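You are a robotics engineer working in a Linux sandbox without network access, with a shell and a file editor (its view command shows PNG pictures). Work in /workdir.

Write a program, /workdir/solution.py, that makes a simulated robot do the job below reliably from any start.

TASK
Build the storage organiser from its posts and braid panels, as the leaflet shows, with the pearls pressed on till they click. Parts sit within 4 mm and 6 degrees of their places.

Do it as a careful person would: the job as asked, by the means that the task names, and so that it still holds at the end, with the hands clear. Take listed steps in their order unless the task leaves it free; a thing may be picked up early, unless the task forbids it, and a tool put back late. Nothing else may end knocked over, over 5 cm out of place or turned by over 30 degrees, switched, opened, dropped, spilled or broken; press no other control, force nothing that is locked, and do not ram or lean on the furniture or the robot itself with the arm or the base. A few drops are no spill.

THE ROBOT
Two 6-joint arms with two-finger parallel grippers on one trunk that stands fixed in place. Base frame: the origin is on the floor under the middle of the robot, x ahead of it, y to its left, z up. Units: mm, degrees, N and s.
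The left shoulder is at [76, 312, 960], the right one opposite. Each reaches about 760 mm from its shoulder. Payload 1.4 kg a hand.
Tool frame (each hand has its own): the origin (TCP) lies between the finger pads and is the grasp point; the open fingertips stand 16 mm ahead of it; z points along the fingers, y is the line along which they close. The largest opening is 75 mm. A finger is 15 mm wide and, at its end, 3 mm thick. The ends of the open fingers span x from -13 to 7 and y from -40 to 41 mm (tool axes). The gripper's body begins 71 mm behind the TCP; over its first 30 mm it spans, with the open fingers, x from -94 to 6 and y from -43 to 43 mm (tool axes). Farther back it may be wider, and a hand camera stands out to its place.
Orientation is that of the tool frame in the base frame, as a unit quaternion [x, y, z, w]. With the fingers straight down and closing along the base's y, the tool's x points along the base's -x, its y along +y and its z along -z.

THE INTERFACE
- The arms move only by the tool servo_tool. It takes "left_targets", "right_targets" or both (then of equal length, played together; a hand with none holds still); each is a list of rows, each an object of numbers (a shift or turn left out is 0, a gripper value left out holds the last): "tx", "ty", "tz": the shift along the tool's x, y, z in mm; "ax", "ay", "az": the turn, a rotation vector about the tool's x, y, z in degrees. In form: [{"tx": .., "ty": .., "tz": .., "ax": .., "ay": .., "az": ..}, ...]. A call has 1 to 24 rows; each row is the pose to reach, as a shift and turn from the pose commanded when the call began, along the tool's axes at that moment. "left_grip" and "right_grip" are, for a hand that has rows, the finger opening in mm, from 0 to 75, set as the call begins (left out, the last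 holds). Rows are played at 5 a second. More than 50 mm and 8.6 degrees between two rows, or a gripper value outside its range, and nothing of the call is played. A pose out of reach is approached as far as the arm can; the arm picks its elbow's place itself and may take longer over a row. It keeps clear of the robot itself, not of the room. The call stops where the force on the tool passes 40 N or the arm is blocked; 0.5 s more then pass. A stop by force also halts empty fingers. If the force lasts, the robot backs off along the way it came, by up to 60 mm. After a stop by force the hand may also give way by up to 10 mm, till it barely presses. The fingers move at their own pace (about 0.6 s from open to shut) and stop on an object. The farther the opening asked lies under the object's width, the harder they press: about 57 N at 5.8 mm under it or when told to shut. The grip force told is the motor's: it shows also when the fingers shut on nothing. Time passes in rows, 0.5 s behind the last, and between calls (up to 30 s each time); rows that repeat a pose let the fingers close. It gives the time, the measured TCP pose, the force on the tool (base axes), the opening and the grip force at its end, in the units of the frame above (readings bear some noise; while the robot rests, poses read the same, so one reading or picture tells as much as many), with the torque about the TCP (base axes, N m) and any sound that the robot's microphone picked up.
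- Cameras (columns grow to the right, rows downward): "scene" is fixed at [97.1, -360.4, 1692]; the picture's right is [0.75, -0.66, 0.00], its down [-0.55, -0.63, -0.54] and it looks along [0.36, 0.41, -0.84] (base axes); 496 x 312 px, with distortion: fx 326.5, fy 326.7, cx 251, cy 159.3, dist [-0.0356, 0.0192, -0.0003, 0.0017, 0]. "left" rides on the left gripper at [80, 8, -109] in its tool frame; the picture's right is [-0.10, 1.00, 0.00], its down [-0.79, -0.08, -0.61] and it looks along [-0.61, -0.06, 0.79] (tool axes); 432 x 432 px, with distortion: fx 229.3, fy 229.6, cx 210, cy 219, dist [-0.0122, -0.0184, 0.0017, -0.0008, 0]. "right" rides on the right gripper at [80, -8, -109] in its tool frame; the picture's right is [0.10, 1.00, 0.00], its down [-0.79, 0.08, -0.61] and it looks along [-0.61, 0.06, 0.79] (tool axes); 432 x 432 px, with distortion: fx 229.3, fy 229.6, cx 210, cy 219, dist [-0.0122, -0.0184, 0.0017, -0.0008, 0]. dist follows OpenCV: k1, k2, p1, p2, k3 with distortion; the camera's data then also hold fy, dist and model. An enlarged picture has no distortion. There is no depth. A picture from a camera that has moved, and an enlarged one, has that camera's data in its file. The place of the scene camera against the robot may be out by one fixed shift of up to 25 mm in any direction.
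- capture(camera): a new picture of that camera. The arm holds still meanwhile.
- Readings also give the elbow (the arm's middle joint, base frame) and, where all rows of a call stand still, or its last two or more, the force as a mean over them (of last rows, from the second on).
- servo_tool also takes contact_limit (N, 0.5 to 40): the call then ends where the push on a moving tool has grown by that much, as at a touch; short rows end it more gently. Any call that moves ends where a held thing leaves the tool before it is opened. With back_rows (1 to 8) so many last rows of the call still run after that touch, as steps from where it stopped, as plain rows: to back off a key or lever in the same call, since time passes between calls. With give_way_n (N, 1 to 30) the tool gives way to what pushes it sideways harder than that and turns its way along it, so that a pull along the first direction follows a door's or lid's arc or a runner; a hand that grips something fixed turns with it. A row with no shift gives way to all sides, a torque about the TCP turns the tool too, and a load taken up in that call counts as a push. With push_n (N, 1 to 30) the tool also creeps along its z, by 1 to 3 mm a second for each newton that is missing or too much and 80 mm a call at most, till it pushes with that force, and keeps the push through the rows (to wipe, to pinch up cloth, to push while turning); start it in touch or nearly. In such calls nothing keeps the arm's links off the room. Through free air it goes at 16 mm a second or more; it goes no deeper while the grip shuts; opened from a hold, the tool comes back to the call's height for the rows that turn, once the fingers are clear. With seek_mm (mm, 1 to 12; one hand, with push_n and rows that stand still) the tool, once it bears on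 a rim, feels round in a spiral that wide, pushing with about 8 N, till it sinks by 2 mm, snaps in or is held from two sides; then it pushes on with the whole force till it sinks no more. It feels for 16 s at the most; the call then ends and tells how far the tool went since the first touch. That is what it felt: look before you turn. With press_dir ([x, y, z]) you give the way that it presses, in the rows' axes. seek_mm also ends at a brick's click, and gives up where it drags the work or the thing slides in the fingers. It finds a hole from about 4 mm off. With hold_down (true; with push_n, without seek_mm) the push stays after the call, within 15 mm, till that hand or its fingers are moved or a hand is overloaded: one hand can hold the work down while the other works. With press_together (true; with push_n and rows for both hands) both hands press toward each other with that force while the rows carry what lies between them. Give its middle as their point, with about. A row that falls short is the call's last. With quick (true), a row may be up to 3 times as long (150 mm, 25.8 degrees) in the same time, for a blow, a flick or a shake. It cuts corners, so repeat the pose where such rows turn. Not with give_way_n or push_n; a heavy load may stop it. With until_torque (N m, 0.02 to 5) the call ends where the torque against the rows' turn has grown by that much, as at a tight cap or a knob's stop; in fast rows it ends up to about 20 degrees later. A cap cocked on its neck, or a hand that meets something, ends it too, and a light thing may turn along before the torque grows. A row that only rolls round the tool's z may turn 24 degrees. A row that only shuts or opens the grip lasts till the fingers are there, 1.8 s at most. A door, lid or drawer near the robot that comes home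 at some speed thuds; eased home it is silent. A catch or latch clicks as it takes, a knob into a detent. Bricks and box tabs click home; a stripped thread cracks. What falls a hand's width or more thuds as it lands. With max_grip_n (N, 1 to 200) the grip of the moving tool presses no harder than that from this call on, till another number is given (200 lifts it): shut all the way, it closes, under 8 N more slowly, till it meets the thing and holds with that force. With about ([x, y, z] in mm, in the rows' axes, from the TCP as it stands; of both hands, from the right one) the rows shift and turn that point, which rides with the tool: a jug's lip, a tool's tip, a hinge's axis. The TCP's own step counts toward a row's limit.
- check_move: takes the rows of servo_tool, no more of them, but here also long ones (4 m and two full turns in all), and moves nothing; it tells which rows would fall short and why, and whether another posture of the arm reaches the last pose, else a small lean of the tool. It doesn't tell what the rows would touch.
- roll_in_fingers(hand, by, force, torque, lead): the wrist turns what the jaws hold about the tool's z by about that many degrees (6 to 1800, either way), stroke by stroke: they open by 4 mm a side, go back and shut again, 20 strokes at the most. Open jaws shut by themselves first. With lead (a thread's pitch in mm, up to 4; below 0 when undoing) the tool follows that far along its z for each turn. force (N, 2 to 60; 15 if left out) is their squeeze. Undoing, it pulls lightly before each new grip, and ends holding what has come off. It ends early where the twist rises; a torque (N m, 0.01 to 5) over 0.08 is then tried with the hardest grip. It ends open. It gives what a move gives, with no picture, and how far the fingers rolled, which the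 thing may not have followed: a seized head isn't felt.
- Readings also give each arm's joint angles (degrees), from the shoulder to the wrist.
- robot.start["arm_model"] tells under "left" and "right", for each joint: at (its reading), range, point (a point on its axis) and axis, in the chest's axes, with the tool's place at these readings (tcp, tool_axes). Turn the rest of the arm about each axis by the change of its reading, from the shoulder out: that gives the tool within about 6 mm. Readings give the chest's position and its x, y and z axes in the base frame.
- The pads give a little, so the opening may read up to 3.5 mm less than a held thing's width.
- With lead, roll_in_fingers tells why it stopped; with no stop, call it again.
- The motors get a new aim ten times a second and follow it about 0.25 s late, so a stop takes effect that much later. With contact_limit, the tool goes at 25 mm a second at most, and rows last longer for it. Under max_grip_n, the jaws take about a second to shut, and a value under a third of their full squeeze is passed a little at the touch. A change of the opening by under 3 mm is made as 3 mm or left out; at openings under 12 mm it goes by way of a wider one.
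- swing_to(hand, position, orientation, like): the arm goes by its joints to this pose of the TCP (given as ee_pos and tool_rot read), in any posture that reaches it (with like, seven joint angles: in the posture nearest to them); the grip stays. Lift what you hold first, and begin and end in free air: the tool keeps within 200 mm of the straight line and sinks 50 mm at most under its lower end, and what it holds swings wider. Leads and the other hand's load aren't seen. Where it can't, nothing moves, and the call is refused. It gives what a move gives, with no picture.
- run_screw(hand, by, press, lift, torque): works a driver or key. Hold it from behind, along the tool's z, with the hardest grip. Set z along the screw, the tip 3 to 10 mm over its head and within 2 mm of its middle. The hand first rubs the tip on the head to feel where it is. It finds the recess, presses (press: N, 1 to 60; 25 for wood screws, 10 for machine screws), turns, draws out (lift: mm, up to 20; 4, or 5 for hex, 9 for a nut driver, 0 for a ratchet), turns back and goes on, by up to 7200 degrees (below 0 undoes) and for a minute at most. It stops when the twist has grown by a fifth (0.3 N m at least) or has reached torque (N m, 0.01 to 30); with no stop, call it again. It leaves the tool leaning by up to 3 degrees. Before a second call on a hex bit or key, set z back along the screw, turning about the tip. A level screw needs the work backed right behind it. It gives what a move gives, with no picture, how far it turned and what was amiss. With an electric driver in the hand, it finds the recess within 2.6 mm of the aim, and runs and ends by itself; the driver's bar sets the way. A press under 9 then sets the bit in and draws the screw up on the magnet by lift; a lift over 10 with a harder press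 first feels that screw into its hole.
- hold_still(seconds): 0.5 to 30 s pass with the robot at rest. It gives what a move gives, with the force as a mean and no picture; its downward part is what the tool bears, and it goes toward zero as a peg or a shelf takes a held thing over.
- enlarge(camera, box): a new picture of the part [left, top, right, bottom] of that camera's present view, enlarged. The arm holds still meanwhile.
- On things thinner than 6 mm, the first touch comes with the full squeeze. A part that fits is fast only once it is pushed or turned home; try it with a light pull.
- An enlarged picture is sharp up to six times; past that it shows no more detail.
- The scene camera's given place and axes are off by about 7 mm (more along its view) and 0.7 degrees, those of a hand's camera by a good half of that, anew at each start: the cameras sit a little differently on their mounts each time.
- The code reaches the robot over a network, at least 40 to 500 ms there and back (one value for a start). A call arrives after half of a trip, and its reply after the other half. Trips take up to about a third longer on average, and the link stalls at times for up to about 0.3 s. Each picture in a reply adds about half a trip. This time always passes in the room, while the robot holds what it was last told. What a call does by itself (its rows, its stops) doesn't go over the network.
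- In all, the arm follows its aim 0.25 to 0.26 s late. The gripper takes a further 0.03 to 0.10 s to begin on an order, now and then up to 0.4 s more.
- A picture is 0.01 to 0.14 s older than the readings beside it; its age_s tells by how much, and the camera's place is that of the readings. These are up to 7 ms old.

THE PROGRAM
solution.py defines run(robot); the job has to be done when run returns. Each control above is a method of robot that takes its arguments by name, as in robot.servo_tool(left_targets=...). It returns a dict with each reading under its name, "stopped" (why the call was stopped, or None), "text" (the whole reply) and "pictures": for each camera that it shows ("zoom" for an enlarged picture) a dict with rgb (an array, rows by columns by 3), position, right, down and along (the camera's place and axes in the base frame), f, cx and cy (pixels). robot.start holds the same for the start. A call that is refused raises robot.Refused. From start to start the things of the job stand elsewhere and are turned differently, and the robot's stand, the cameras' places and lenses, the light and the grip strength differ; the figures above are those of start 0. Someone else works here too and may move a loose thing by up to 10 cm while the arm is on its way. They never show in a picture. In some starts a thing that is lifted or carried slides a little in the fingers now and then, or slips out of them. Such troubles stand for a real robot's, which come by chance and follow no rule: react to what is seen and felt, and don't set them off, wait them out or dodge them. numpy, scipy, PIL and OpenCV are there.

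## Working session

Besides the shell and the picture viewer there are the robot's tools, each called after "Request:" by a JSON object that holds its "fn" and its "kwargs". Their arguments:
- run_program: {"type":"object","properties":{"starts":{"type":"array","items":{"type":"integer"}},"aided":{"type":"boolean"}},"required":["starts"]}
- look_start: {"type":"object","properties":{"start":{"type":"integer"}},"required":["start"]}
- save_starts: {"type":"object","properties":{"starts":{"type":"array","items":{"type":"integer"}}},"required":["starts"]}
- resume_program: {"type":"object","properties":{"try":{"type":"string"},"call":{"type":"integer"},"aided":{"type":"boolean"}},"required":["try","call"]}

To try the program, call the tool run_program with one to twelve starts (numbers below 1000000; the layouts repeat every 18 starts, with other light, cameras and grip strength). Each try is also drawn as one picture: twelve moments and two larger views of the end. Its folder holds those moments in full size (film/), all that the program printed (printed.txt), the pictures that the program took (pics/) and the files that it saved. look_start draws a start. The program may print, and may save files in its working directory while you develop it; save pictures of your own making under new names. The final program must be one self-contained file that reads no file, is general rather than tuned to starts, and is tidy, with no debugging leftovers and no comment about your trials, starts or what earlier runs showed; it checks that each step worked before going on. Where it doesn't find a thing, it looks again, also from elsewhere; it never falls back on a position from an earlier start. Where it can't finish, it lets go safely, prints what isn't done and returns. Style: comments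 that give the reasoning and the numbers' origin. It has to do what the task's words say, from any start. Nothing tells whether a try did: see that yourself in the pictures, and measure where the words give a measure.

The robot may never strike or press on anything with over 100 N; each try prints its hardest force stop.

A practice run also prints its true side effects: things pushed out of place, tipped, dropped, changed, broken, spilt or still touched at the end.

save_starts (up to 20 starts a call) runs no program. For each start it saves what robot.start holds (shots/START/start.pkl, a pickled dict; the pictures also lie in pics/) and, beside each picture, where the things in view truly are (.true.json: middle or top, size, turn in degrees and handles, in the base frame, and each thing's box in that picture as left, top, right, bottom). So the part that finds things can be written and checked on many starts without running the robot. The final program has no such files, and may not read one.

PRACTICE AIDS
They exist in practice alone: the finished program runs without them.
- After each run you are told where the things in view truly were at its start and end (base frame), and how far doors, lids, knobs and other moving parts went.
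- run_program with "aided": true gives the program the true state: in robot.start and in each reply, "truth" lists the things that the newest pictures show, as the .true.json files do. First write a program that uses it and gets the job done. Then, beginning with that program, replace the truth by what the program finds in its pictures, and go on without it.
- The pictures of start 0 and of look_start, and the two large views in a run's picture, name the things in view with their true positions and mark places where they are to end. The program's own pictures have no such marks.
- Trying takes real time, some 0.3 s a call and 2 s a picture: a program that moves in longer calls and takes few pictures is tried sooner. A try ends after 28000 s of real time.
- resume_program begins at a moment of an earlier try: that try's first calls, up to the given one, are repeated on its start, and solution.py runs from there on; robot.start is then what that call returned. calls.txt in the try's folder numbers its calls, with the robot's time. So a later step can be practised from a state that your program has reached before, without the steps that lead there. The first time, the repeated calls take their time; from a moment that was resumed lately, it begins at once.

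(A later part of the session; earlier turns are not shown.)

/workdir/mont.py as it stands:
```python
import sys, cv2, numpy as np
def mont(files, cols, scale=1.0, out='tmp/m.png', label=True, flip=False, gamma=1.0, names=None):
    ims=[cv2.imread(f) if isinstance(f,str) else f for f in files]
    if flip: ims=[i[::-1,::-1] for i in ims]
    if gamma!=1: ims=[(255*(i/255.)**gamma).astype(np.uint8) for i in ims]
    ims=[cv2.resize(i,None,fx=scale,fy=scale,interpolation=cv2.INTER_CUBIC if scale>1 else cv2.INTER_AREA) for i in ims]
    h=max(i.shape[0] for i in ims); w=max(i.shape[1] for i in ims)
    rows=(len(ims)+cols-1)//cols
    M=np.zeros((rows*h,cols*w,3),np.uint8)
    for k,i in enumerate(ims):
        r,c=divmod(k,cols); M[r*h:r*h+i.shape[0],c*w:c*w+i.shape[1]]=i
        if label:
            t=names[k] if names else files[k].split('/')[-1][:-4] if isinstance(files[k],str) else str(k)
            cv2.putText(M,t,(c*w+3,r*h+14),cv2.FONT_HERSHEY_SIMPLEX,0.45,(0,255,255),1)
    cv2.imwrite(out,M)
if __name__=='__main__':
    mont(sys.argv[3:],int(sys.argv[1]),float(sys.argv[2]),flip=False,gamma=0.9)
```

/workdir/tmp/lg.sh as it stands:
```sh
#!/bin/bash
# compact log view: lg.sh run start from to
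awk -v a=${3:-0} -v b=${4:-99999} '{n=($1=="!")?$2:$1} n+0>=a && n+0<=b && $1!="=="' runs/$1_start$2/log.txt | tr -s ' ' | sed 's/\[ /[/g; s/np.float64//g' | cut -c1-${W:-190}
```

```bash
cd /workdir && W=140 tmp/lg.sh 040 76 177 206; W=140 tmp/lg.sh 040 76 754 815 | head -40; echo; W=150 tmp/lg.sh 040 79 539 720 | head -70
```

```text
 177 inspect 0.80 234 0.00 0 [1.1 -0.1 0.7 0.4 0.3 -0.2] 
 177 PLAN light post [667. 394. 753.] 90 left insert_post cost 36 tilt 45 skew 12 [-50. 100.] 22
 181 refind 0.82 235 [1.6 -2.7 -10.9 -1. -0.6 -0.6]
 185 took light post 21.1 [1.1 -2.8 -0.5 0.3 -0.1 -0.2]
 194 inspect 0.78 451 0.75 360 [0.3 4.1 0.6 -0.5 -0.3 1.5] [0.8 -0.2 -2.1 -0.2 1.8 0.6]
 197 inspect 0.93 126 0.84 266 [0.3 -0. 0. 0. 0. 0.2] [-0.1 -0. -0.1 0. -0. -0.5]
 202 post [-217.7 0.6] [2. -1.9 -3.8] [2.6 2.5 2. ] 0.7 side [1.5 -5.3 4.1] down [2.2 -5.7 4. ] 1.4 up [3.9 -4.1 10.5] home [1.8 -2.3 14.5] 
 205 inspect 0.92 602 0.70 302 [-1.2 0.8 -2. -0. 0.1 -0.7] [-0.4 0. -0.2 -0.1 0.6 -0.4]
 205 seated [1.2 1.8 0.4 0.1 0.1 0.8]
 754 PLAN pearl [399. 282. 764.] 0 left press_pearl cost 29 tilt 10 skew 0 [-50. 100.] 23
 760 refind 0.99 99 [-0.6 1.3 0.6 0.1 0.1 -2.4]
 763 took pearl 21.8 [0.7 1. 0.3 0.1 0.2 0.1]
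 ! 764 servo_tool ['stopped in row 12 (left hand): the held thing left the tool; the commanded pose is now the measured one']
 764 TROUBLE the left arm did not get there: stopped in row 12 (left hand): the held thing left the tool; the commanded pose is now the meas
 765 LOST pearl [363.4 238.7 847.6]
 779 find base 0.75 1841 [-1.9 1. 0. 0. 0. 0.7]
 779 found [('pearl', [372.0, 235.0, 765.0], 0)] []
 779 found [] []
 779 PLAN pearl [372. 235. 765.] 0 left press_pearl cost 30 tilt 10 skew 0 [-50. 100.] 23
 783 refind 0.98 97 [1.7 -0.1 -0.1 -0. -0.2 9.5]
 786 took pearl 22.1 [1. 1.9 2.2 -0.2 0.2 0.2]
 790 inspect 0.82 289 0.98 56 [0.7 -0.5 -0.2 -0. -0. -0.2] [0.5 0.9 -1.1 -0.2 -0.6 -0. ]
 792 inspect 0.92 159 0.98 57 [-0.2 -0.6 0.1 0. -0. -0.1] [-0.1 -0. 0.3 0.2 -0.1 0. ]
 794 pearl over [0.9 -0.5 0.1] 13.13
 796 pearl down 6.47 [-0.6 1.2 30.3]
 801 inspect 0.84 421 0.97 108 [0.1 -0.7 0.6 0. 0. 0.3] [0.1 0.2 -0.2 0.5 -0.2 -0. ]
 804 inspect 0.78 167 0.98 107 [-0.1 0.2 -0.2 -0. -0. -0.1] [-0.1 -0. 0.2 0.3 -0. 0. ]
 804 pearl over [-0.9 -0.8 0.1] 14.08
 806 pearl down 6.4 [-1.6 1.4 28.2]
 810 inspect 0.79 185 0.60 67 [-0.5 -1.2 0.3 0. 0. 0.1] [0.1 0.5 -0.4 0.2 0.1 -0. ]
 811 pearl over [0. -0.8 0.1] 12.78
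 813 pearl down 5.52 [-0.1 1.3 27.9]

 539 PLAN divider [486. -384. 802.] 0 right insert_panel cost 0 tilt 18 skew 0 [0. 0.] 6
 545 refind 0.77 178 [0.5 -0.5 0.5 -0.1 -0.6 -0.7]
 548 took divider 5.3 [0.7 -0.6 -0. -0.1 0. -0.1]
 558 inspect 0.56 983 0.68 180 [2.3 1.7 3.2 0.8 -0.7 -0.5] [2.7 -2.1 5.4 -1. -1.1 2.4]
 560 find base 0.6 1344 [-0.2 0.8 0. 0. 0.1 0.1]
 562 inspect 0.60 974 0.65 182 [-0.2 -0.8 -1.7 -0. 0. 0.2] [-2.7 1. -7.5 0.9 1.1 -2.2]
 565 inspect 0.65 765 0.83 188 [-0.5 -0.3 1.6 0.1 -0.3 -0.1] [0. 0.4 1. 0.2 -0. -0. ]
 571 inspect 0.66 695 0.74 182 [0.6 -0.1 1.7 0.1 -0.2 0. ] [-0.1 0.6 1.7 -0.3 0. 0. ]
 571 panel [0.5 0.4 0.5 0.1] [-3.9 -3.4] [-8.4 -8.3] [-8.3 -8.6]
 572 panel home [-63.3 -64. ] [-1.4 0.4 9.3]
 575 PLAN pearl [435. 356. 764.] 0 left press_pearl cost 31 tilt 10 skew 0 [50. 100.] 23
 577 refind 0.98 99 [-4.8 1.1 1.5 0.2 0.1 -1.4]
 580 took pearl 21.9 [0.7 -0.3 0.9 0.5 0.1 0. ]
 586 inspect 0.63 198 0.93 56 [5. -1.5 -1.2 -0.3 0.3 0.2] [2.4 1.2 -1.8 0.9 0.5 0. ]
 588 inspect 0.94 150 0.88 51 [0.2 1.3 0.7 0. -0. 0.1] [0.5 0.2 -0.6 -0. 0.2 -0. ]
 590 pearl over [-0.1 1. -0.1] 12.8
 592 pearl down 4.88 [2.8 -2.1 10.9]
 597 inspect 0.70 281 0.96 100 [-0.2 -1. -0.7 -0.1 0.1 0. ] [-0.8 -0.1 1. 0.7 -0.2 0. ]
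 600 inspect 0.89 202 0.91 94 [-0.2 0.9 0.1 0. 0. 0.1] [-0.6 -0.1 0.6 -0.1 0.2 0. ]
 601 pearl over [-0.1 -0.2 -0.1] 13.95
 603 pearl down 1.96 [3.4 -2. 3.7]
 604 press 9 0.2 [-0.5 -0.6 9.9] 
 ! 605 servo_tool ['heard: snap']
 605 press 15 -1.57 [1.2 -1.6 14.2] snap
 609 PLAN pearl [312. 146. 764.] 0 left press_pearl cost 35 tilt 10 skew 0 [-50. 100.] 23
 617 refind 0.97 78 [0.5 -1.5 1. 0.1 0. -2.7]
 620 took pearl 22.3 [0.4 -0.7 1.3 0.2 0.2 -0. ]
 624 inspect 0.51 368 0.97 59 [1.9 -4.3 -4.6 0.1 -0.1 -0. ] [-0.1 0.1 -0.8 -0.3 -0.2 0. ]
 626 inspect 0.62 147 0.97 58 [2.5 -0.1 -0.1 -0. -0.1 -0.3] [-0.2 0.2 0.4 0.1 0.2 0. ]
 627 pearl over [-0.6 0.9 -0.1] 13.85
 629 pearl down 9.46 [0. 0.1 24.3]
 633 inspect 0.62 559 0.94 105 [-7.4 2.7 6.4 -0.1 -0. 0.1] [-0.7 -0.2 0.6 -0.9 1.1 0. ]
 636 inspect 0.84 332 0.98 109 [2. 2.1 -0.1 -0. -0.1 0.5] [-0.1 0.1 0.3 -0.3 -0.2 -0. ]
 637 pearl over [0.6 -0.2 -0.1] 12.99
 639 pearl down 1.02 [0.6 -0.6 3.8]
 640 press 9 0.16 [3.1 -1.2 9.5] 
 641 press 15 -0.3 [3.2 -1.9 15. ] 
 ! 642 servo_tool ['heard: snap']
 642 press 21 -1.82 [2. -0.9 18.9] snap
 646 PLAN pearl [344. 360. 764.] 0 left press_pearl cost 42 tilt 25 skew 0 [-50. -100.] 23
 653 refind 0.99 75 [-0.2 0.1 0.6 -0.1 -0. -12.3]
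 656 took pearl 21.9 [0.1 1. 1. -0.3 -0.2 0.2]
 661 inspect 0.47 152 0.97 57 [-4.5 -0.6 0.5 -0. 0.4 0.1] [2.2 0.4 -0.8 -1. 0.3 0. ]
 662 inspect 0.56 245 0.95 55 [5.7 -8.3 -5.5 -0.4 0.2 -1. ] [2.5 0.5 -1.1 -0.6 -0.3 0. ]
 664 inspect 0.59 94 0.98 58 [0.6 1.3 -0. 0. -0. -0.1] [-1.5 -0.4 1.3 -0.3 0.3 0. ]
 665 pearl over [-0.7 0.5 -0.1] 13.18
 667 pearl down 3.83 [1. -0.3 5.6]
 668 press 9 1.46 [0.8 0.4 8.3] 
 669 press 15 -0.01 [-1.5 3.6 12. ] 
 670 press 21 -1.55 [0.9 -0.7 18.9] 
 671 press 28 -4.26 [0.9 1. 22.3] 
 672 press 36 -9.0 [3.7 -4.2 25.8] 
 676 inspect 0.45 532 0.72 80 [-1.3 -5. -2.9 0.5 0. -0.1] [0.2 -0.1 -0.2 -0.6 0.5 0. ]
 678 inspect 0.50 650 0.91 100 [-10.6 3.3 3.5 0. -0. -0.2] [2.3 0.6 -1.3 0.4 -1.4 -0. ]
 681 inspect 0.46 283 0.99 107 [0.3 1.1 1.1 -0.1 0.1 0.2] [-2. -0.6 1.4 -0.5 0.9 0. ]
 683 inspect 0.47 655 0.65 72 [2.3 -3.2 -2. -0. 0.4 -0.4] [-0.4 -0.1 0.3 0.3 -0.2 -0. ]
 683 TROUBLE the base or the held part is not as expected
 700 find base 0.51 1408 [0.3 2. 0. 0.2 0.1 -0.2]
 700 find base 0.35 906 [0.5 2.2 -0.1 0. -0. -31.6]
 700 found [] []
 700 found [] []
 700 rethink 42.96 press_pearl
 705 inspect 0.47 196 0.93 54 [-0. 1.4 3. -0.6 -0.7 1.2] [-1.8 -0.8 1. -1.2 1.5 0. ]
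 706 inspect 0.57 370 0.85 51 [-1. 2.2 1.8 -0.4 -0.5 0.6] [-1. -0.3 0.5 -0.1 0.4 0. ]
 708 inspect 0.46 101 1.00 59 [0.4 -0.4 0.2 -0. 0. -0.6] [-1.3 -0.3 1. -0.4 0.9 0. ]
 709 inspect 0.54 333 0.97 57 [0.8 1.1 1.2 -0.2 1.1 -0.3] [-0.5 -0.1 0.1 -0.2 0.7 0. ]
 710 pearl over [-0.9 -0.1 -0.1] 14.76
 712 pearl down 2.94 [1. -0.8 4.9]
 713 press 9 1.67 [2.3 -2.7 12.1] 
 714 press 15 0.29 [-1.8 2.8 13.5] 
```

```bash
cd /workdir && W=130 tmp/lg.sh 040 79 422 538 | grep -v refind; ls runs/040_start79/d0[45]*.jpg | sed 's/.*\///' | tr '\n' ' '
```

```text
 422 PLAN red panel [421. -385. 780.] 2 right insert_panel cost 5 tilt 17 skew 0 [-50. 50.] 6
 430 took red panel 5.5 [0.2 1.6 1.4 -0.1 0.2 0.4]
 437 inspect 0.85 1402 0.73 179 [-1. 0.9 -0.4 -0.1 0.4 0.3] [-0.4 -6.3 5.1 -1.3 0.5 1. ]
 440 inspect 0.86 775 0.80 192 [0.1 -0.4 -0.1 -0.1 -0. -0.1] [0. -0. -0.1 -0.1 0.3 -0.5]
 445 inspect 0.82 716 0.83 158 [0.2 -0.3 0. 0. -0. -0.1] [-0.1 0.3 0.2 0.2 0. 0.2]
 445 panel [0. -0.5 0.2 -0.5] [-2.5 -2.5] [-9.1 -9.3] [-9.3 -9.2]
 446 panel home [-64.7 -65.2] [-0.9 -0.8 9.3]
 449 PLAN red panel [486. -259. 781.] 2 right insert_panel cost 0 tilt 18 skew 0 [-50. -50.] 6
 457 took red panel 5.5 [0. 1. 1.1 0. 0.2 0.1]
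 462 inspect 0.91 1252 0.84 215 [-0.2 1.3 0. 0.2 -0.4 0.1] [-0.4 0.8 3.6 0.4 0.1 0.3]
 465 inspect 0.93 875 0.89 232 [0.1 -0.5 -0.8 0.1 0.1 -0.2] [-0.2 0. -0.1 -0.1 0.2 0.1]
 470 inspect 0.93 819 0.82 174 [-0.4 0.7 1.1 -0.1 0.1 0.2] [0. -0.5 1.9 -1.7 0.5 0. ]
 470 panel [0.2 0.2 0.1 0.2] [-3.6 -3.7] [-8.8 -8.6] [-7. -9.4]
 471 panel home [-65.9 -66.5] [-0.9 1. 10.3]
 474 PLAN green panel [356. -385. 781.] 1 right insert_panel cost 5 tilt 18 skew 0 [0. 100.] 6
 484 took green panel 5.5 [0.5 -1.4 0.5 0.3 -0.1 0.1]
 492 inspect 0.89 1350 0.78 229 [-0.1 0. -0.7 -0. -0.2 0.3] [0.4 -0.2 -0.5 -0.4 0.1 0.6]
 495 inspect 0.93 810 0.85 248 [0.3 -0.9 -0.2 -0. -0. -0.5] [-0. 0.3 0.4 -0. 0.1 0. ]
 503 inspect 0.93 721 0.83 197 [0.2 0.3 1.6 0. -0.1 0.1] [-0. -0.1 -0.1 -0. 0. 0.1]
 503 panel [0.1 0. 0.1 0.1] [-4.4 -4. ] [-9.5 -9.3] [-11.4 -11.2]
 504 panel home [-67.3 -67.4] [0.3 1.2 3.7]
 507 PLAN green panel [421. -259. 781.] 1 right insert_panel cost 1 tilt 17 skew 0 [0. -100.] 6
 516 took green panel 5.5 [0.2 1.7 1.5 -0.3 -0.1 0.4]
 523 inspect 0.88 1001 0.80 219 [-1. -0.3 -1. -0.4 0.2 0.3] [-0.3 0.1 3.3 0.4 0.1 0.4]
 526 inspect 0.88 785 0.72 197 [0.7 -1.1 -0.4 0.1 -0.1 -0.1] [-0. -0. 0.3 0.2 -0.1 0. ]
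 532 inspect 0.93 747 0.81 185 [-0.1 -0.3 -0.1 0. -0.1 -0.1] [-0.1 -0.2 -0.1 -0.1 -0. 0.2]
 532 panel [-0. 0. 0. 0.4] [-2.8 -3.6] [-8. -8.6] [-7.9 -8.8]
 533 panel home [-62.9 -64. ] [-2.1 -0.3 15.2]
 535 inspect 0.69 756 0.69 68 [-2. 0.1 0.4 -0.9 1.1 0. ] [0.8 1.6 2.7 0.7 -0.7 1. ]
d0401a.jpg d0410a.jpg d0410b.jpg d0413a.jpg d0413b.jpg d0418a.jpg d0418b.jpg d0427a.jpg d0437a.jpg d0437b.jpg d0440a.jpg d0440b.jpg d0445a.jpg d0445b.jpg d0454a.jpg d0462a.jpg d0462b.jpg d0465a.jpg d0465b.jpg d0470a.jpg d0470b.jpg d0481a.jpg d0492a.jpg d0492b.jpg d0495a.jpg d0495b.jpg d0503a.jpg d0503b.jpg d0513a.jpg d0523a.jpg d0523b.jpg d0526a.jpg d0526b.jpg d0532a.jpg d0532b.jpg d0535a.jpg d0535b.jpg d0545a.jpg d0558a.jpg d0558b.jpg d0560a.jpg d0560b.jpg d0562a.jpg d0562b.jpg d0565a.jpg d0565b.jpg d0571a.jpg d0571b.jpg d0577a.jpg d0586a.jpg d0588a.jpg d0597a.jpg d0597b.jpg 
```

```bash
cd /workdir/runs/040_start79 && python3 ../../mont.py 4 0.58 d0523a.jpg d0523b.jpg d0532a.jpg d0532b.jpg d0535a.jpg d0535b.jpg d0558a.jpg d0558b.jpg 2>/dev/null || (cd /workdir && python3 mont.py 4 0.58 runs/040_start79/d0{523a,523b,532a,532b,535a,535b,558a,558b}.jpg); cd /workdir && python3 mont.py 4 0.58 runs/040_start79/d0{523a,523b,532a,532b,535a,535b,558a,558b}.jpg
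```

```text
(no output)
```

View /workdir/tmp/m.png

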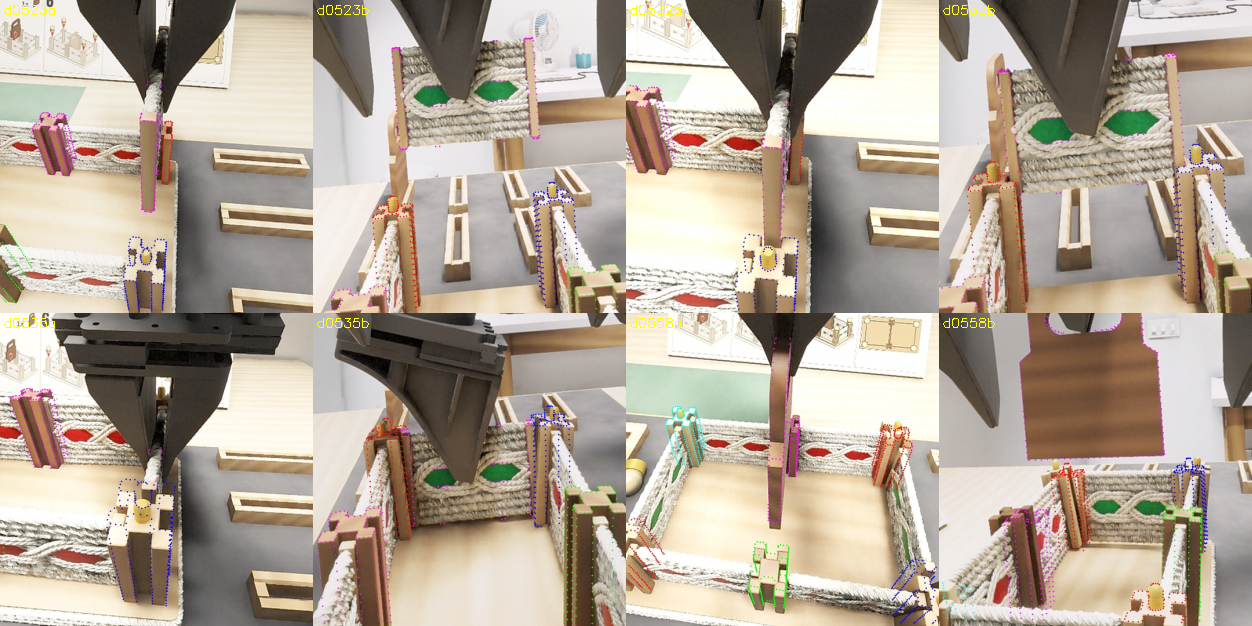

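```bash
cd /workdir && python3 mont.py 3 0.8 runs/040_start79/d0{535a,558a,558b,560a,560b,586a}.jpg
```

```text
(no output)
```

View /workdir/tmp/m.png

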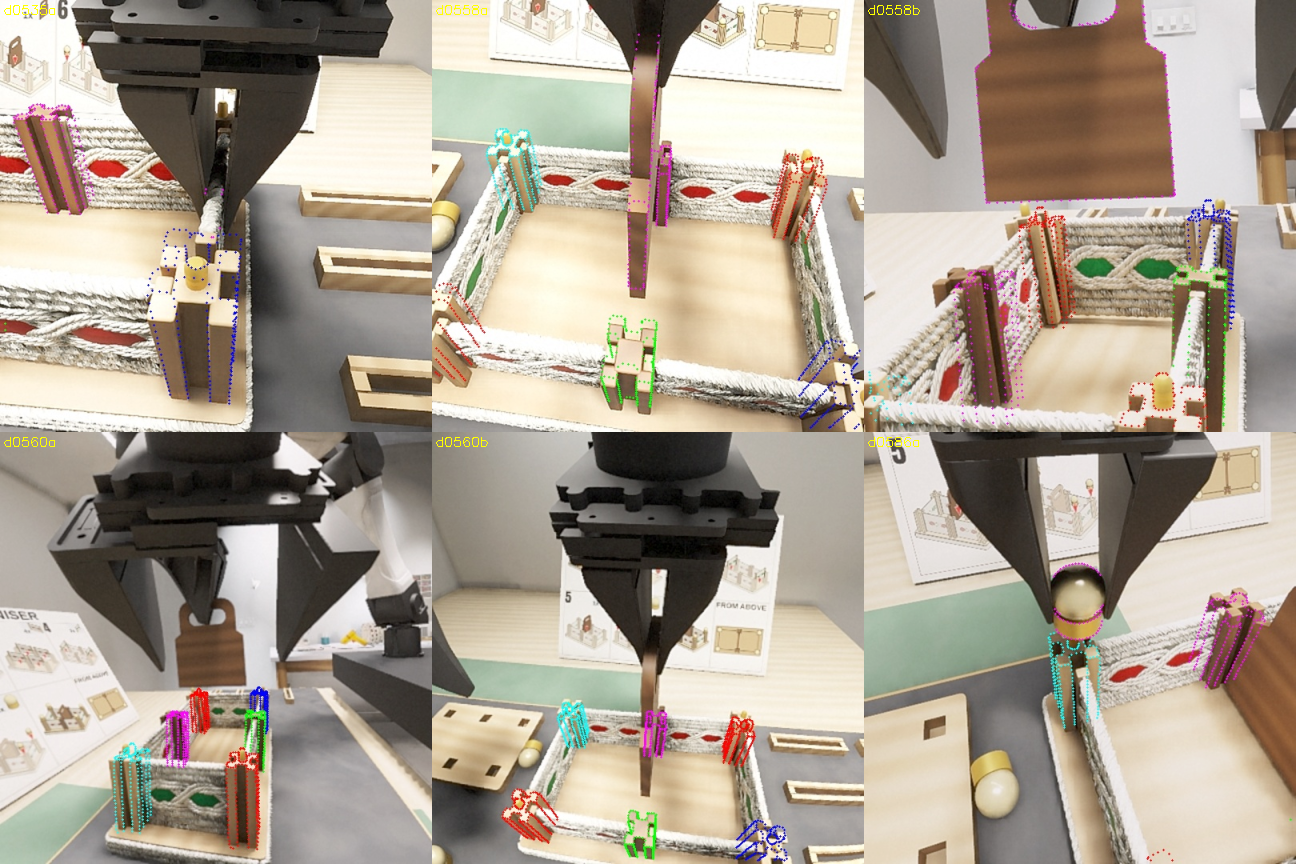

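```bash
cd /workdir; ls; wc -l src/*.py; ls runs | tail -15
```

```text
build.py
ed.py
exp
head.py
kin0.py
kin1.py
lib.py
log.txt
mont.py
pics
runs
shots
solution.py
src
start0
tmp
vis0.py
   142 src/a_geom.py
   186 src/b_parts.py
   307 src/c_vision.py
   203 src/d_kin.py
   172 src/e_arm.py
   263 src/f_plan.py
   384 src/g_find.py
   993 src/h_job.py
  2650 total
037_start66
038_start66
039_start66
040_start72
040_start73
040_start74
040_start75
040_start76
040_start77
040_start78
040_start79
040_start80
040_start81
040_start82
040_start83
```

```bash
cd /workdir; cat src/h_job.py
```

```text
# ---------------------------------------------------------------- the job


class Place:
    """Where a part belongs, in the base's frame; it fits there at every multiple of period."""

    def __init__(self, kind, x, y, z, yaw, period):
        self.kind, self.frame, self.period, self.part = kind, flat(x, y, z, yaw), period, None


def leaflet():
    """The leaflet's steps in their order. Within a step the order is free."""
    half = PITCH / 2
    return [[Place("light post" if y else "dark post", x, y, 0, 0, 90) for x in (half, -half) for y in (-PITCH, 0, PITCH)],
            [Place("red panel", x, y, 0, 0, 180) for x in (half, -half) for y in (half, -half)],
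            [Place("green panel", 0, y, 0, 90, 180) for y in (PITCH, -PITCH)],
            [Place("divider", 0, 0, 0, 90, 180)],
            [Place("pearl", x, y, POST_HEIGHT, 0, 15) for x in (half, -half) for y in (-PITCH, PITCH)]]


# Survey views of the left arm: the camera's place and what it looks at, both from the base's
# middle, and a swivel and lean that exercise the wrist. The right arm's are their mirror image.
VIEWS = [((-250, 230, 310), (0, 0), 0, 0), ((-90, 300, 290), (0, 60), 0, 8), ((-260, -10, 260), (0, 60), 10, -8),
         ((-130, 110, 330), (0, 60), -25, 0), ((-270, 140, 215), (0, 40), 0, 10), ((-330, 260, 330), (-110, 250), 0, 0),
         ((-250, 430, 300), (-60, 240), 0, 0), ((-240, 100, 300), (-40, 290), 0, 0),
         ((-130, 280, 310), (60, 290), 0, 0), ((-110, 450, 280), (70, 270), 0, 0)]
WORK_SPOT = np.array([365.0, 20])    # with the base here, both arms reach its places with a hand that leans little
REACH = 740.0                        # level distance from a shoulder at which a steep hand still takes a part
MOST_SETBACKS, MOST_MOVES = 20, 8    # in all, and of one part, before the job is given up
POST_LEAN, POST_AIM = 13.0, 1.8      # so leaned, a tenon's corner that is aimed this far inside dips 2.3 mm into the hole


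def on_board(base):
    return flat(*base[:2, 3], BASE_Z, yaw_of(base))


def leaned(hole, signs, inside, depth, lean):
    """A post that leans over one corner of its tenon, which lies so far inside the hole and so deep."""
    signs = np.r_[signs, 0]
    return (hole @ pose(signs * (TENON - inside) - depth * EZ, turn(lean * np.cross(EZ, signs)))
            @ pose(TENON_LENGTH * EZ - signs * TENON))


class Stuck(Exception):
    """The job cannot go on."""


class Job:
    def __init__(self, robot):
        self.robot, self.calibration = robot, Calibration()
        self.arms = self.left, self.right = [Arm(robot, self.calibration, side) for side in (1, -1)]
        self.steps = leaflet()
        self.places = [place for step in self.steps for place in step]
        self.base = self.board = None
        self.fixtures, self.loose = [], []
        self.slide_to = None      # where the base has yet to be slid to
        self.carrying = None      # the arm, grasp and last step for the part in hand
        self.aim = None           # the arm at work and the pose that it is making for
        self.doubt = None         # a spot that has to be looked over
        self.setbacks = 0

    # ---- what is where

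    def built(self):
        return [place.part for place in self.places if place.part]

    def bodies(self, *without):
        return [b for b in [self.base, *self.fixtures, *self.loose, *self.built()] if b not in without]

    def move_base(self, frame):
        """The base takes along what is built on it."""
        for part in self.built():
            part.pose = frame @ inv(self.base.pose) @ part.pose
        self.base.pose = frame

    def other(self, arm):
        return self.right if arm is self.left else self.left

    def obstacles(self, arm):
        other = self.other(arm)
        load = [Body(other.held.shape, other.pose @ other.grasp)] if other.held else []
        return Obstacles(self.bodies() + [Body(shape, other.pose) for shape in HAND_BOXES] + load)

    def view_from(self, arm, tool):
        try:
            arm.swing(arm.joints_at(tool))
        except self.robot.Refused:
            return None
        arm.note(self.robot.hold_still(seconds=0.7))
        return arm.look()

    def calibrate(self):
        """Finds the base and looks at it from many sides, which shows each arm's errors."""
        calibration, pictures, close = self.calibration, [], []
        for arm in self.arms:
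            arm.swing(arm.joints_at(arm.home))
        for arm in self.arms:
            own, mirror = [], np.array([1, arm.side, 1])
            for x, y, tilt in [(362, 100, 20), (330, 0, 10), (400, 200, 25), (420, 50, 30)]:
                picture = self.view_from(arm, pose((x, y * arm.side, 985), tool_axes(0, tilt)))
                if picture:
                    own.append(picture)
                    if sight_plate(calibration, picture, BASE, spot_plate(picture, BASE, (-6, -3, 0, 3, 6)), 18):
                        break
            else:
                raise Trouble("the base is not to be found")
            for index, (eye, target, swivel, lean) in enumerate(VIEWS):
                if index < 4:
                    calibration.solve()
                middle = calibration.plate(BASE)[:3, 3]
                picture = self.view_from(arm, aimed(arm, middle + mirror * eye, middle + mirror * (*target, 0),
                                                    swivel * arm.side, lean * arm.side))
                if picture:
                    own.append(picture)
                    sight_plate(calibration, picture, BASE, calibration.plate(BASE), 18)
                    if index >= 5:
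                        close += [arm.look(frame=[left, 0, left + 216, 216]) for left in (0, 216)]
            arm.swing(arm.joints_at(arm.home))
            calibration.find_mount(own)
            pictures += own
        calibration.solve(2)
        pictures = [calibration.place(picture) for picture in pictures]
        # The spare block is a second landmark, right among the loose parts.
        for picture in pictures:
            if BLOCK in calibration.plates:
                break
            if picture.side > 0:
                sight_plate(calibration, picture, BLOCK, spot_plate(picture, BLOCK, (0,)), 12)
        if BLOCK in calibration.plates:
            calibration.sightings.pop()
            for picture in pictures:
                sight_plate(calibration, picture, BLOCK, calibration.plate(BLOCK), 6)
            calibration.solve(2)
            self.fixtures.append(Body(BLOCK, calibration.plate(BLOCK)))
        self.base = Body(BASE, calibration.plate(BASE))
        return [[calibration.place(picture) for picture in group] for group in (pictures, close)]

    def survey(self):
        self.fixtures = []
        whole, close = self.calibrate()
        base = self.base.pose
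        board = outline(whole, BOARD, [flat(*base[:2, 3], BOARD_Z, yaw_of(base) + yaw) for yaw in (0, -3, 3)], grid(100, 10))
        if not board:
            raise Trouble("the work board is not to be found")
        # The leaflet leans back by 30 degrees on a low foot, somewhere behind the board.
        easel = outline(whole, LEAFLET, [board.pose @ flat(275, 0, -3, yaw) @ pose(rot=turn((0, 30, 0)))
                                         for yaw in range(-18, 19, 6)], grid(70, 10, second_reach=220))
        board.pose, self.board = flat(*board.pose[:2, 3], BOARD_Z, yaw_of(board.pose)), board
        self.fixtures += [board, easel] if easel else [board]
        self.find(whole + close, apply(board.pose, grid(280, 4, second_reach=480) + 40 * EX))
        self.slide_to = self.work_pose()

    def table(self):
        """Level points on as much of the table as the arms reach; it runs on far to the left of the board, and behind it."""
        points = apply(self.board.pose, grid(312, 4, second_reach=600) + (88, 120, 0))
        return points[cdist(points[:, :2], [arm.shoulder[:2] for arm in self.arms]).min(1) < REACH]

    def missing(self):
        """The kinds of the parts whose whereabouts are not known."""
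        kinds = [place.kind for place in self.places if not place.part]
        for part in self.loose + [arm.held for arm in self.arms if arm.held]:
            kinds.remove(part.kind)
        return kinds

    def find(self, pictures, area):
        plates = [body for body in self.bodies() if body.shape in (BOARD, BASE, BLOCK)]
        parts, stands = detect(pictures, self.missing(), area, plates, self.bodies(self.board), not self.carrying)
        self.loose += parts
        self.fixtures += stands
        self.trace("found", None, [], [(p.kind, apply(p.pose, p.shape.centre).round().tolist(), int(lean_of(p.pose))) for p in parts], self.missing())
        return parts

    def views_of(self, arm, centre, azimuths):
        """A whole and an enlarged picture of a spot from each azimuth, counted from the shoulder; None is from above."""
        self.park(self.other(arm))
        back, pictures = unit((arm.shoulder - centre) * (1, 1, 0)), []
        for azimuth in azimuths:
            eye = (60 * back + 290 * EZ if azimuth is None
                   else (190 - abs(azimuth) / 2) * turn((0, 0, azimuth)) @ back + 245 * EZ)
            with contextlib.suppress(Trouble):      # the view from wherever the hand has got to will do
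                self.go(arm, aimed(arm, centre + eye, centre), 75)
            pictures += [arm.look(), arm.look(centre, 250)]
        return pictures

    def look_round(self, centre, farther=True):
        """Looks at a spot from four sides, forgets the parts that have gone from there, and seeks the missing ones."""
        centre = np.r_[centre[:2], BOARD_Z]
        arm, other = sorted(self.arms, key=lambda arm: np.linalg.norm(centre - arm.shoulder) + 1000 * bool(arm.held))
        pictures = self.views_of(arm, centre, (-55, 0, 55, None))
        by_base = np.linalg.norm(self.base.pose[:3, 3] - centre) < 190
        if by_base:
            self.find_base(pictures[-2::-2])
        for part in list(self.loose):
            middle, before = apply(part.pose, part.shape.centre), part.pose
            clear = clearest(pictures, middle, self.bodies(part))
            aside = np.linalg.norm((middle - centre)[:2])
            if aside < 160 and len(clear) > 3:
                search(clear[:3], part, [before], grid(9, 1.5), 1.5, self.bodies(part))
                gone = settle(clear, part, self.bodies(part), is_fallen(part)) < 0.45 - 0.07 * is_fallen(part)
            else:
                gone = aside < 45 and not part.stand      # what is looked at and cannot be seen is not believed in
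            if gone:
                self.trace("gone", clear[:2], [part], part.kind, middle)
                self.loose.remove(part)
        distance = np.abs(self.table() - centre).max(1)
        self.find(pictures, self.table()[distance < 135])
        if by_base and self.missing() and not other.held:
            # Behind the organiser a part is hidden, or shows only its shaded side.
            more = self.views_of(arm, centre, (100, -100)) + self.views_of(other, centre, (-55, 0, 55))
            self.find(more, self.table()[distance < 135]) or self.find(pictures + more, self.table()[distance < 135])
        # What shows only at the rim of the pictures is believed once it has been looked at in its turn.
        rumours = self.find(pictures, self.table()[(distance > 125) & (distance < 240)]) if farther else []
        self.loose = [part for part in self.loose if part not in rumours]
        for part in rumours:
            self.look_round(apply(part.pose, part.shape.centre), farther=False)

    def search_table(self):
        """Panels are sought from the side of their stands, the other parts from the other side."""
        way = -1 if SHAPES[self.missing()[0]] in FLAT else 1
        for y, x in itertools.product((550, 330, 110, -130, -330)[::way], (-90, 130)):
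            if self.missing():
                self.look_round(apply(self.board.pose, (x, y, 0)))
        if self.missing():
            raise Stuck("not to be found: " + ", ".join(self.missing()))

    # ---- carrying

    def go(self, arm, tool, opening=None, make_way=True):
        """Travels to a pose, with the hand and what it holds clear of everything known."""
        points, other = hand_points(max(arm.width, opening or 0)), self.other(arm)
        if arm.held:
            points = np.r_[points, apply(arm.grasp, arm.held.shape.skin())]
        if make_way and any(arms_gap(joints, other.joints, arm.side) < 110
                            for joints in np.linspace(arm.joints, arm.joints_at(tool), 6)[1:]):
            self.park(other)
        up, across, down = route(arm, tool, self.obstacles(arm), points)
        if up:
            arm.follow(up)
        if not arm.in_step:
            arm.swing(arm.joints)
        arm.follow(across, rest=1 if down else 3, grip=opening)
        if down:
            arm.follow(down, rest=2)
        arm.confirm(tool)

    def park(self, arm):
        if np.linalg.norm(arm.pose[:3, 3] - arm.home[:3, 3]) > 30:
            self.go(arm, arm.home, make_way=False)

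    def refind(self, arm, part):
        """Looks closely at a part that is about to be taken; someone may have moved it."""
        bodies = [part, part.stand] if part.stand else [part]
        before, others = [body.pose for body in bodies], self.bodies(*bodies)
        for reach in (12, 22):
            picture = arm.look(apply(part.pose, part.shape.centre), 2 * np.linalg.norm(part.shape.half) + 2 * reach + 16)
            share, count = (locate_in_stand if part.stand else locate)([picture], part, reach, others)
            self.trace("refind", [picture], bodies, share, count, six_of(inv(before[0]) @ part.pose))
            if share > 0.6 and count > 20:
                return
            for body, frame in zip(bodies, before):
                body.pose = frame
        raise Trouble("the %s is not where it was" % part.kind)

    def take(self, arm, part, grasp):
        middle = part.shape.centre
        offset = grasp.tool[:3, 3] - apply(part.pose, middle)
        self.aim = arm, grasp.tool
        self.go(arm, short_of(grasp.tool), grasp.opening)
        planned = part.pose
        self.refind(arm, part)
        swivel = 0 if part.shape is PEARL and is_upright(part) else turn_of(part.pose[:3, :3] @ planned[:3, :3].T)[2]
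        tool = flat(*apply(part.pose, middle), swivel) @ pose(offset, grasp.tool[:3, :3])
        arm.line(tool, 10, rest=2)
        arm.confirm(tool)
        reached = arm.pose
        arm.fingers(0, max_grip_n=8 if grasp.skew else 200)
        # The pads give by about 1 mm; fingers that come in askew bear on their edges at first.
        if -3.5 < arm.width - grasp.width + 1 < 3.5 + 0.8 * grasp.skew:
            self.loose.remove(part)
            part.home = part.pose
            arm.held, arm.grasp = part, pose((inv(reached) @ tool)[:3, 3] * (1, 0, 1)) @ grasp.held
            if grasp.skew and part.stand:
                self.ease_out(arm, reached)
                arm.fingers(0, max_grip_n=200)
< truncated lines 285-701 >
..., part.shape.centre), []
        things = Obstacles(self.bodies(part, self.board) + self.way())
        start = shifted(part.home, (np.abs(part.home[2, :3]) @ part.shape.half) * EZ - middle)
        # If it has been put in a handy spot already, then it is its place that this arm cannot reach.
        relay = part.moves and lean_of(start) < 30 and np.linalg.norm((middle - arm.shoulder)[:2]) < 460
        spots = self.free_spots(self.other(arm) if relay else arm, part)
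        for (spot, cost), yaw in itertools.product(spots, range(0, 360, 20)):
            rest = flat(*spot, yaw) @ start
            body = apply(rest, part.shape.skin())
            overhangs = (np.abs(apply(inv(self.board.pose), body))[:, :2] > BOARD.half[:2]).any()
            if overhangs or things.distances(body).min() < 10:
                continue
            if lean_of(rest) > 30:
                tool = pose(apply(rest, 0.65 * part.shape.height * EZ),
                            tool_axes(np.degrees(np.arctan2(rest[1, 2], rest[0, 2])), -35))
                tools = [backed(tool, distance) for distance in (6, APPROACH)]
                cost += reach_cost(arm, tools) + gap_cost(obstacles.hand_gap(arm, tools, 40))
            if cost < np.inf:
                rests.append((rest, cost))

        def goals(grasp):
            for rest, cost in rests:
                tool = rest @ inv(grasp.held)
                yield (rest, rest), [tool, backed(tool, 35)], cost
        return goals

    def set_down(self, arm, goal, rest):
        tool = goal @ inv(arm.grasp)
        self.go(arm, shifted(tool, 20 * EZ))
        arm.line(shifted(tool, -1.5 * EZ), 4, rest=2)
        self.trace("set", None, [], six_of(inv(tool) @ arm.pose), arm.force)
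        arm.play([arm.joints] * 3)      # if it still pressed, the hand would drop onto the board as it opens
        part = self.release(arm, 24)
        part.pose = shifted(rest, (part.pose[:3, 3] - goal[:3, 3]) * (1, 1, 0))
        self.loose.append(part)
        arm.line(backed(arm.pose, APPROACH), 10)

    def abandon(self, arm):
        """Lowers the held part onto a free spot, however it hangs, and lets go; it will have to be sought anew."""
        spot = min(self.free_spots(arm, arm.held), key=lambda entry: entry[1], default=[arm.held.home[:3, 3]])[0]
        outward = spot - arm.shoulder
        tool = pose(spot, tool_axes(np.degrees(np.arctan2(outward[1], outward[0])), 18))
        lowest = apply(tool, np.r_[hand_points(arm.width), apply(arm.grasp, arm.held.shape.skin())])[:, 2].min()
        rest = shifted(tool, (BOARD_Z + 1 - lowest) * EZ) @ arm.grasp
        self.set_down(arm, rest, rest)
        self.loose.pop()
        self.doubt = spot

    # ---- bringing the base within reach

    def work_pose(self):
        """The pose nearest to WORK_SPOT that the base can slide to, staying on the board and off the fixtures."""
        fixtures = Obstacles([body for body in self.fixtures if body is not self.board])
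        rim = grid(BASE.half[0], 10, second_reach=BASE.half[1])

        def free(shift):
            end = apply(self.base.pose, rim) + shift
            # The corner posts, on which the pearls are pressed, stay over the board.
            return ((np.abs(apply(inv(self.board.pose), end)[:, :2]) < BOARD.half[:2] + 6).all()
                    and all(fixtures.distances(end - share * shift - 8 * EZ).min() > 10 for share in (0, 0.25, 0.5, 0.75)))

        def cost(shift):
            return np.linalg.norm((self.base.pose[:2, 3] + shift[:2] - WORK_SPOT) * (1, 0.7)) + 0.2 * abs(shift[1])

        shift = next(filter(free, sorted(grid(200, 5, second_reach=35), key=cost)), np.zeros(3))
        return shifted(self.base.pose, shift) if cost(np.zeros(3)) > cost(shift) + 35 else None

    def way(self):
        """The room that the base still has to pass through."""
        if self.slide_to is None:
            return []
        shift = self.slide_to[:3, 3] - self.base.pose[:3, 3]
        return [Body(BASE, shifted(self.base.pose, share * shift)) for share in (0, 0.5, 1)]

    def slide_base(self, post):
        """Takes hold of a post that stands in the base, and draws the base along by it."""
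        shift = self.slide_to[:3, 3] - self.base.pose[:3, 3]

        def goals(grasp):
            yield (), [shifted(grasp.tool, shift)], 10 * grasp.skew
        plans = [(arm, plan(arm, post, goals, Obstacles(self.bodies(post)))) for arm in self.arms]
        arm, grasp = min(plans, key=lambda entry: entry[1].cost + 10 * (entry[0] is self.right) if entry[1] else np.inf)
        if grasp:
            self.aim = arm, grasp.tool
            self.go(arm, short_of(grasp.tool), grasp.opening)
            self.inspect(arm, post.pose[:3, 3], 220, 8)
            arm.line(post.pose @ inv(grasp.held), 10, rest=2)
            arm.fingers(0, max_grip_n=200)
            self.drag(arm, post.pose[:3, 3], shifted(self.base.pose, shift))
            arm.fingers(grasp.opening)
            arm.line(backed(arm.pose, APPROACH), 12)
            self.slide_to, self.aim = None, (arm, arm.pose)
            self.inspect(arm, post.pose[:3, 3], 260, 20)
        self.slide_to = None

    # ---- what to do next

    def ways(self, arm, part, places):
        """What can be done with a part, the most direct first: the goals, the last step and a cost."""
        places = [place for place in places if place.kind == part.kind]
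        if part.shape in FLAT:
            yield self.panel_goals(places), self.insert_panel, 0
            yield self.passing_goals(arm, part.shape, places), self.hand_over, 90
            return
        if part.shape is not PEARL:
            yield self.post_goals(places), self.insert_post, 0
        elif places and lean_of(part.home) < 30:
            yield self.pearl_goals(places), self.press_pearl, 0
        else:
            yield self.standing_goals(arm, part), self.set_down, 0
        # Other parts go first, as that may make room, but a lying post needs the base still bare.
        yield self.handy_goals(arm, part), self.set_down, 60 * (part.shape is PEARL or lean_of(part.home) < 30)

    def move_for(self, part, places):
        """The most direct way on for a part that is not too chancy, as cost, arm, grasp and last step."""
        arms = sorted(self.arms, key=lambda arm: np.linalg.norm(part.pose[:3, 3] - arm.shoulder))
        arms = [arm for arm in arms if np.linalg.norm(part.pose[:2, 3] - arm.shoulder[:2]) < REACH]
        best, part.home = (np.inf,), part.pose
        for options in zip(*(self.ways(arm, part, places) for arm in arms)):
            for arm, (goals, finish, extra) in zip(arms, options):
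                grasp = plan(arm, part, goals, Obstacles(self.bodies(part)))
                if grasp and grasp.cost + extra < best[0]:
                    best = (grasp.cost + extra, arm, grasp, finish)
                if best[0] < (15 if part.shape in FLAT else 85) + 20 * part.moves:
                    return best
            if part.shape in FLAT and best[0] < 110:
                break
        return best

    def choose(self, parts, places):
        """The next move toward having one of the parts in one of the places: cost, arm, grasp, last step and part."""
        def urgency(part):
            distance = min(np.linalg.norm(part.pose[:3, 3] - arm.shoulder) for arm in self.arms)
            # A fallen panel may be in the way. The panels' first place is the farthest, and gets the handiest.
            # Other parts that lie or stand far off need a steep hand, for which there is more room early on.
            if part.shape in FLAT:
                return distance - 1000 * is_fallen(part)
            return -distance - 300 * (is_upright(part) == (part.shape is PEARL))

        best = (np.inf,)
        for part in sorted(parts, key=urgency):
            move = self.move_for(part, places)
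            if move[0] < best[0]:
                best = (*move, part)
            if best[0] < (np.inf if is_fallen(part) else 15 if part.shape in FLAT else 62):
                break
        return best

    def begin(self, move):
        if move[0] == np.inf or move[-1].moves > MOST_MOVES:
            raise Stuck("no grasp takes the next part on")
        arm, grasp, finish, part = move[1:]
        self.trace("PLAN", None, [], part.kind, apply(part.pose, part.shape.centre).round(), int(lean_of(part.pose)), arm.name, finish.__name__, "cost %d tilt %d skew %d" % (move[0], lean_of(grasp.tool @ pose(rot=turn((180, 0, 0)))), grasp.skew), getattr(grasp.goal[0], "frame", grasp.goal[0])[:2, 3].round(), grasp.width)
        part.moves += 1
        self.carrying = arm, grasp, finish
        self.take(arm, part, grasp)

    def open_places(self):
        """The empty places of the first step that is not complete."""
        return next(filter(None, ([place for place in step if not place.part] for step in self.steps)), [])

    def securing_move(self, places):
        """A jolt sets a lying pearl rolling, so it is stood up early: at once near the board's rim, else after the posts."""
        def at_rim(part):
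            middle = apply(inv(self.board.pose) @ part.pose, PEARL.centre)
            return -5 < min(BOARD.half[:2] - middle[:2] * (-1, 1)) < 45

        early = places[0] in self.steps[0]
        pearls = [part for part in self.loose if part.shape is PEARL and not is_upright(part) and part.moves < 3
                  and (not early or at_rim(part))]
        move = self.choose(pearls, [])
        return move if move[0] < (50 if early else 120) else None

    def step(self):
        places = self.open_places()
        if any(arm.held for arm in self.arms):
            arm, grasp, finish = self.carrying
            self.aim = arm, grasp.goal_tool
            finish(arm, *grasp.goal)
        elif self.missing():
            self.search_table()
        elif move := self.securing_move(places):
            self.begin(move)
        elif self.slide_to is not None:
            anchor = min(self.steps[0], key=lambda place: np.hypot(*place.frame[:2, 3]) + place.frame[0, 3] / 9)
            way = Obstacles(self.way())
            blocking = [part for part in self.loose if part.shape not in FLAT
                        and way.distances(apply(part.pose, part.shape.skin())).min() < 14]
            if not anchor.part:
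                parts = [part for part in self.loose if part.kind == anchor.kind]
                self.begin(self.choose([part for part in parts if part in blocking]
                                       or [part for part in parts if is_upright(part)] or parts, [anchor]))
            elif blocking:
                self.begin(self.choose(blocking, places))
            else:
                self.slide_base(anchor.part)
        else:
            kinds = {place.kind for place in places}
            self.begin(self.choose([part for part in self.loose if part.kind in kinds], places))

    def rethink(self):
        """Chooses anew where the part in hand goes: the base may have moved, or that way have failed."""
        arm, grasp, _ = self.carrying
        grasp.held, best = arm.grasp, np.inf
        for goals, finish, extra in self.ways(arm, arm.held, self.open_places()):
            cost = extra + choose_goal(arm, grasp, goals, Obstacles(self.bodies()), best - extra)
            if cost < best:
                best, self.carrying = cost, (arm, grasp, finish)
        self.trace("rethink", None, [], best, self.carrying[2].__name__)
        if best == np.inf or arm.held.moves > MOST_MOVES:
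            self.abandon(arm)
            raise Trouble("the part has to be taken anew")

    def recover(self):
        """After a mishap the place is looked over anew. A part that is still in the fingers is tried again."""
        reply = self.robot.hold_still(seconds=1)
        for arm in self.arms:
            arm.note(reply)
        for arm in self.arms:
            if arm.held and arm.width < 2:
                self.trace("LOST", None, [], arm.held.kind, arm.pose[:3, 3])
                arm.held, self.aim, self.doubt = None, None, apply(arm.pose @ arm.grasp, arm.held.shape.centre)
        if self.aim:
            arm, tool = self.aim
            arm.failed_at.append(tool)
            self.aim, self.doubt = None, tool[:3, 3]
        if self.doubt is not None:
            self.look_round(self.doubt)
            self.doubt = None
        if any(arm.held for arm in self.arms):
            self.rethink()

    def review(self):
        """Looks at the finished organiser from both sides; returns the parts that it cannot confirm."""
        pictures, middle = [], apply(self.base.pose, 40 * EZ)
        for arm in self.arms:
            for eye in ((-170, 90, 230), (40, 260, 210)):
                self.go(arm, aimed(arm, middle + np.array(eye) * (1, arm.side, 1), middle), 75)
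                pictures.append(arm.look(middle, 300))
            self.park(arm)
        self.find_base(pictures)
        doubtful = []
        for place in self.places:
            part, before = place.part, place.part.pose
            fit = Fit(pictures, self.bodies(part)).tie(part, [1, 1, 2, 1, 1, 2]).solve((3, 2, 1.2))
            self.trace("review", None, [], part.kind, "%.2f %d" % fit.support[part], part.pose[:3, 3] - apply(self.base.pose, place.frame[:3, 3]))
            if fit.support[part][0] < 0.35 or np.linalg.norm(part.pose[:3, 3] - before[:3, 3]) > 4:
                doubtful.append(part.kind)
        self.trace("review", pictures, self.built())
        return doubtful

    def build(self):
        troubled = False
        while True:
            try:
                if troubled:
                    self.recover()
                troubled = False
                if not self.board:
                    self.survey()
                elif self.open_places():
                    self.step()
                else:
                    return self.review()
            except (Trouble, self.robot.Refused) as trouble:
                self.setbacks, troubled = self.setbacks + 1, True
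                self.trace("TROUBLE", None, [], trouble)
                if self.setbacks > MOST_SETBACKS:
                    raise Stuck(str(trouble))

    def withdraw(self):
        """Puts back what a hand still holds, and takes both hands out of the way."""
        for arm in self.arms:
            try:
                if arm.held:
                    self.abandon(arm)
                self.park(arm)
            except (Trouble, self.robot.Refused) as trouble:
                print("the %s hand could not withdraw: %s" % (arm.name, trouble))


def run(robot):
    job, doubtful = Job(robot), []
    try:
        doubtful = job.build()
    except Stuck as reason:
        print("stopped:", reason)
    if job.board:
        job.withdraw()
    undone = [place.kind for place in job.places if not place.part]
    print("not in place: " + ", ".join(undone) if undone else "all parts are fitted")
    if doubtful:
        print("the last look could not confirm: " + ", ".join(doubtful))
```

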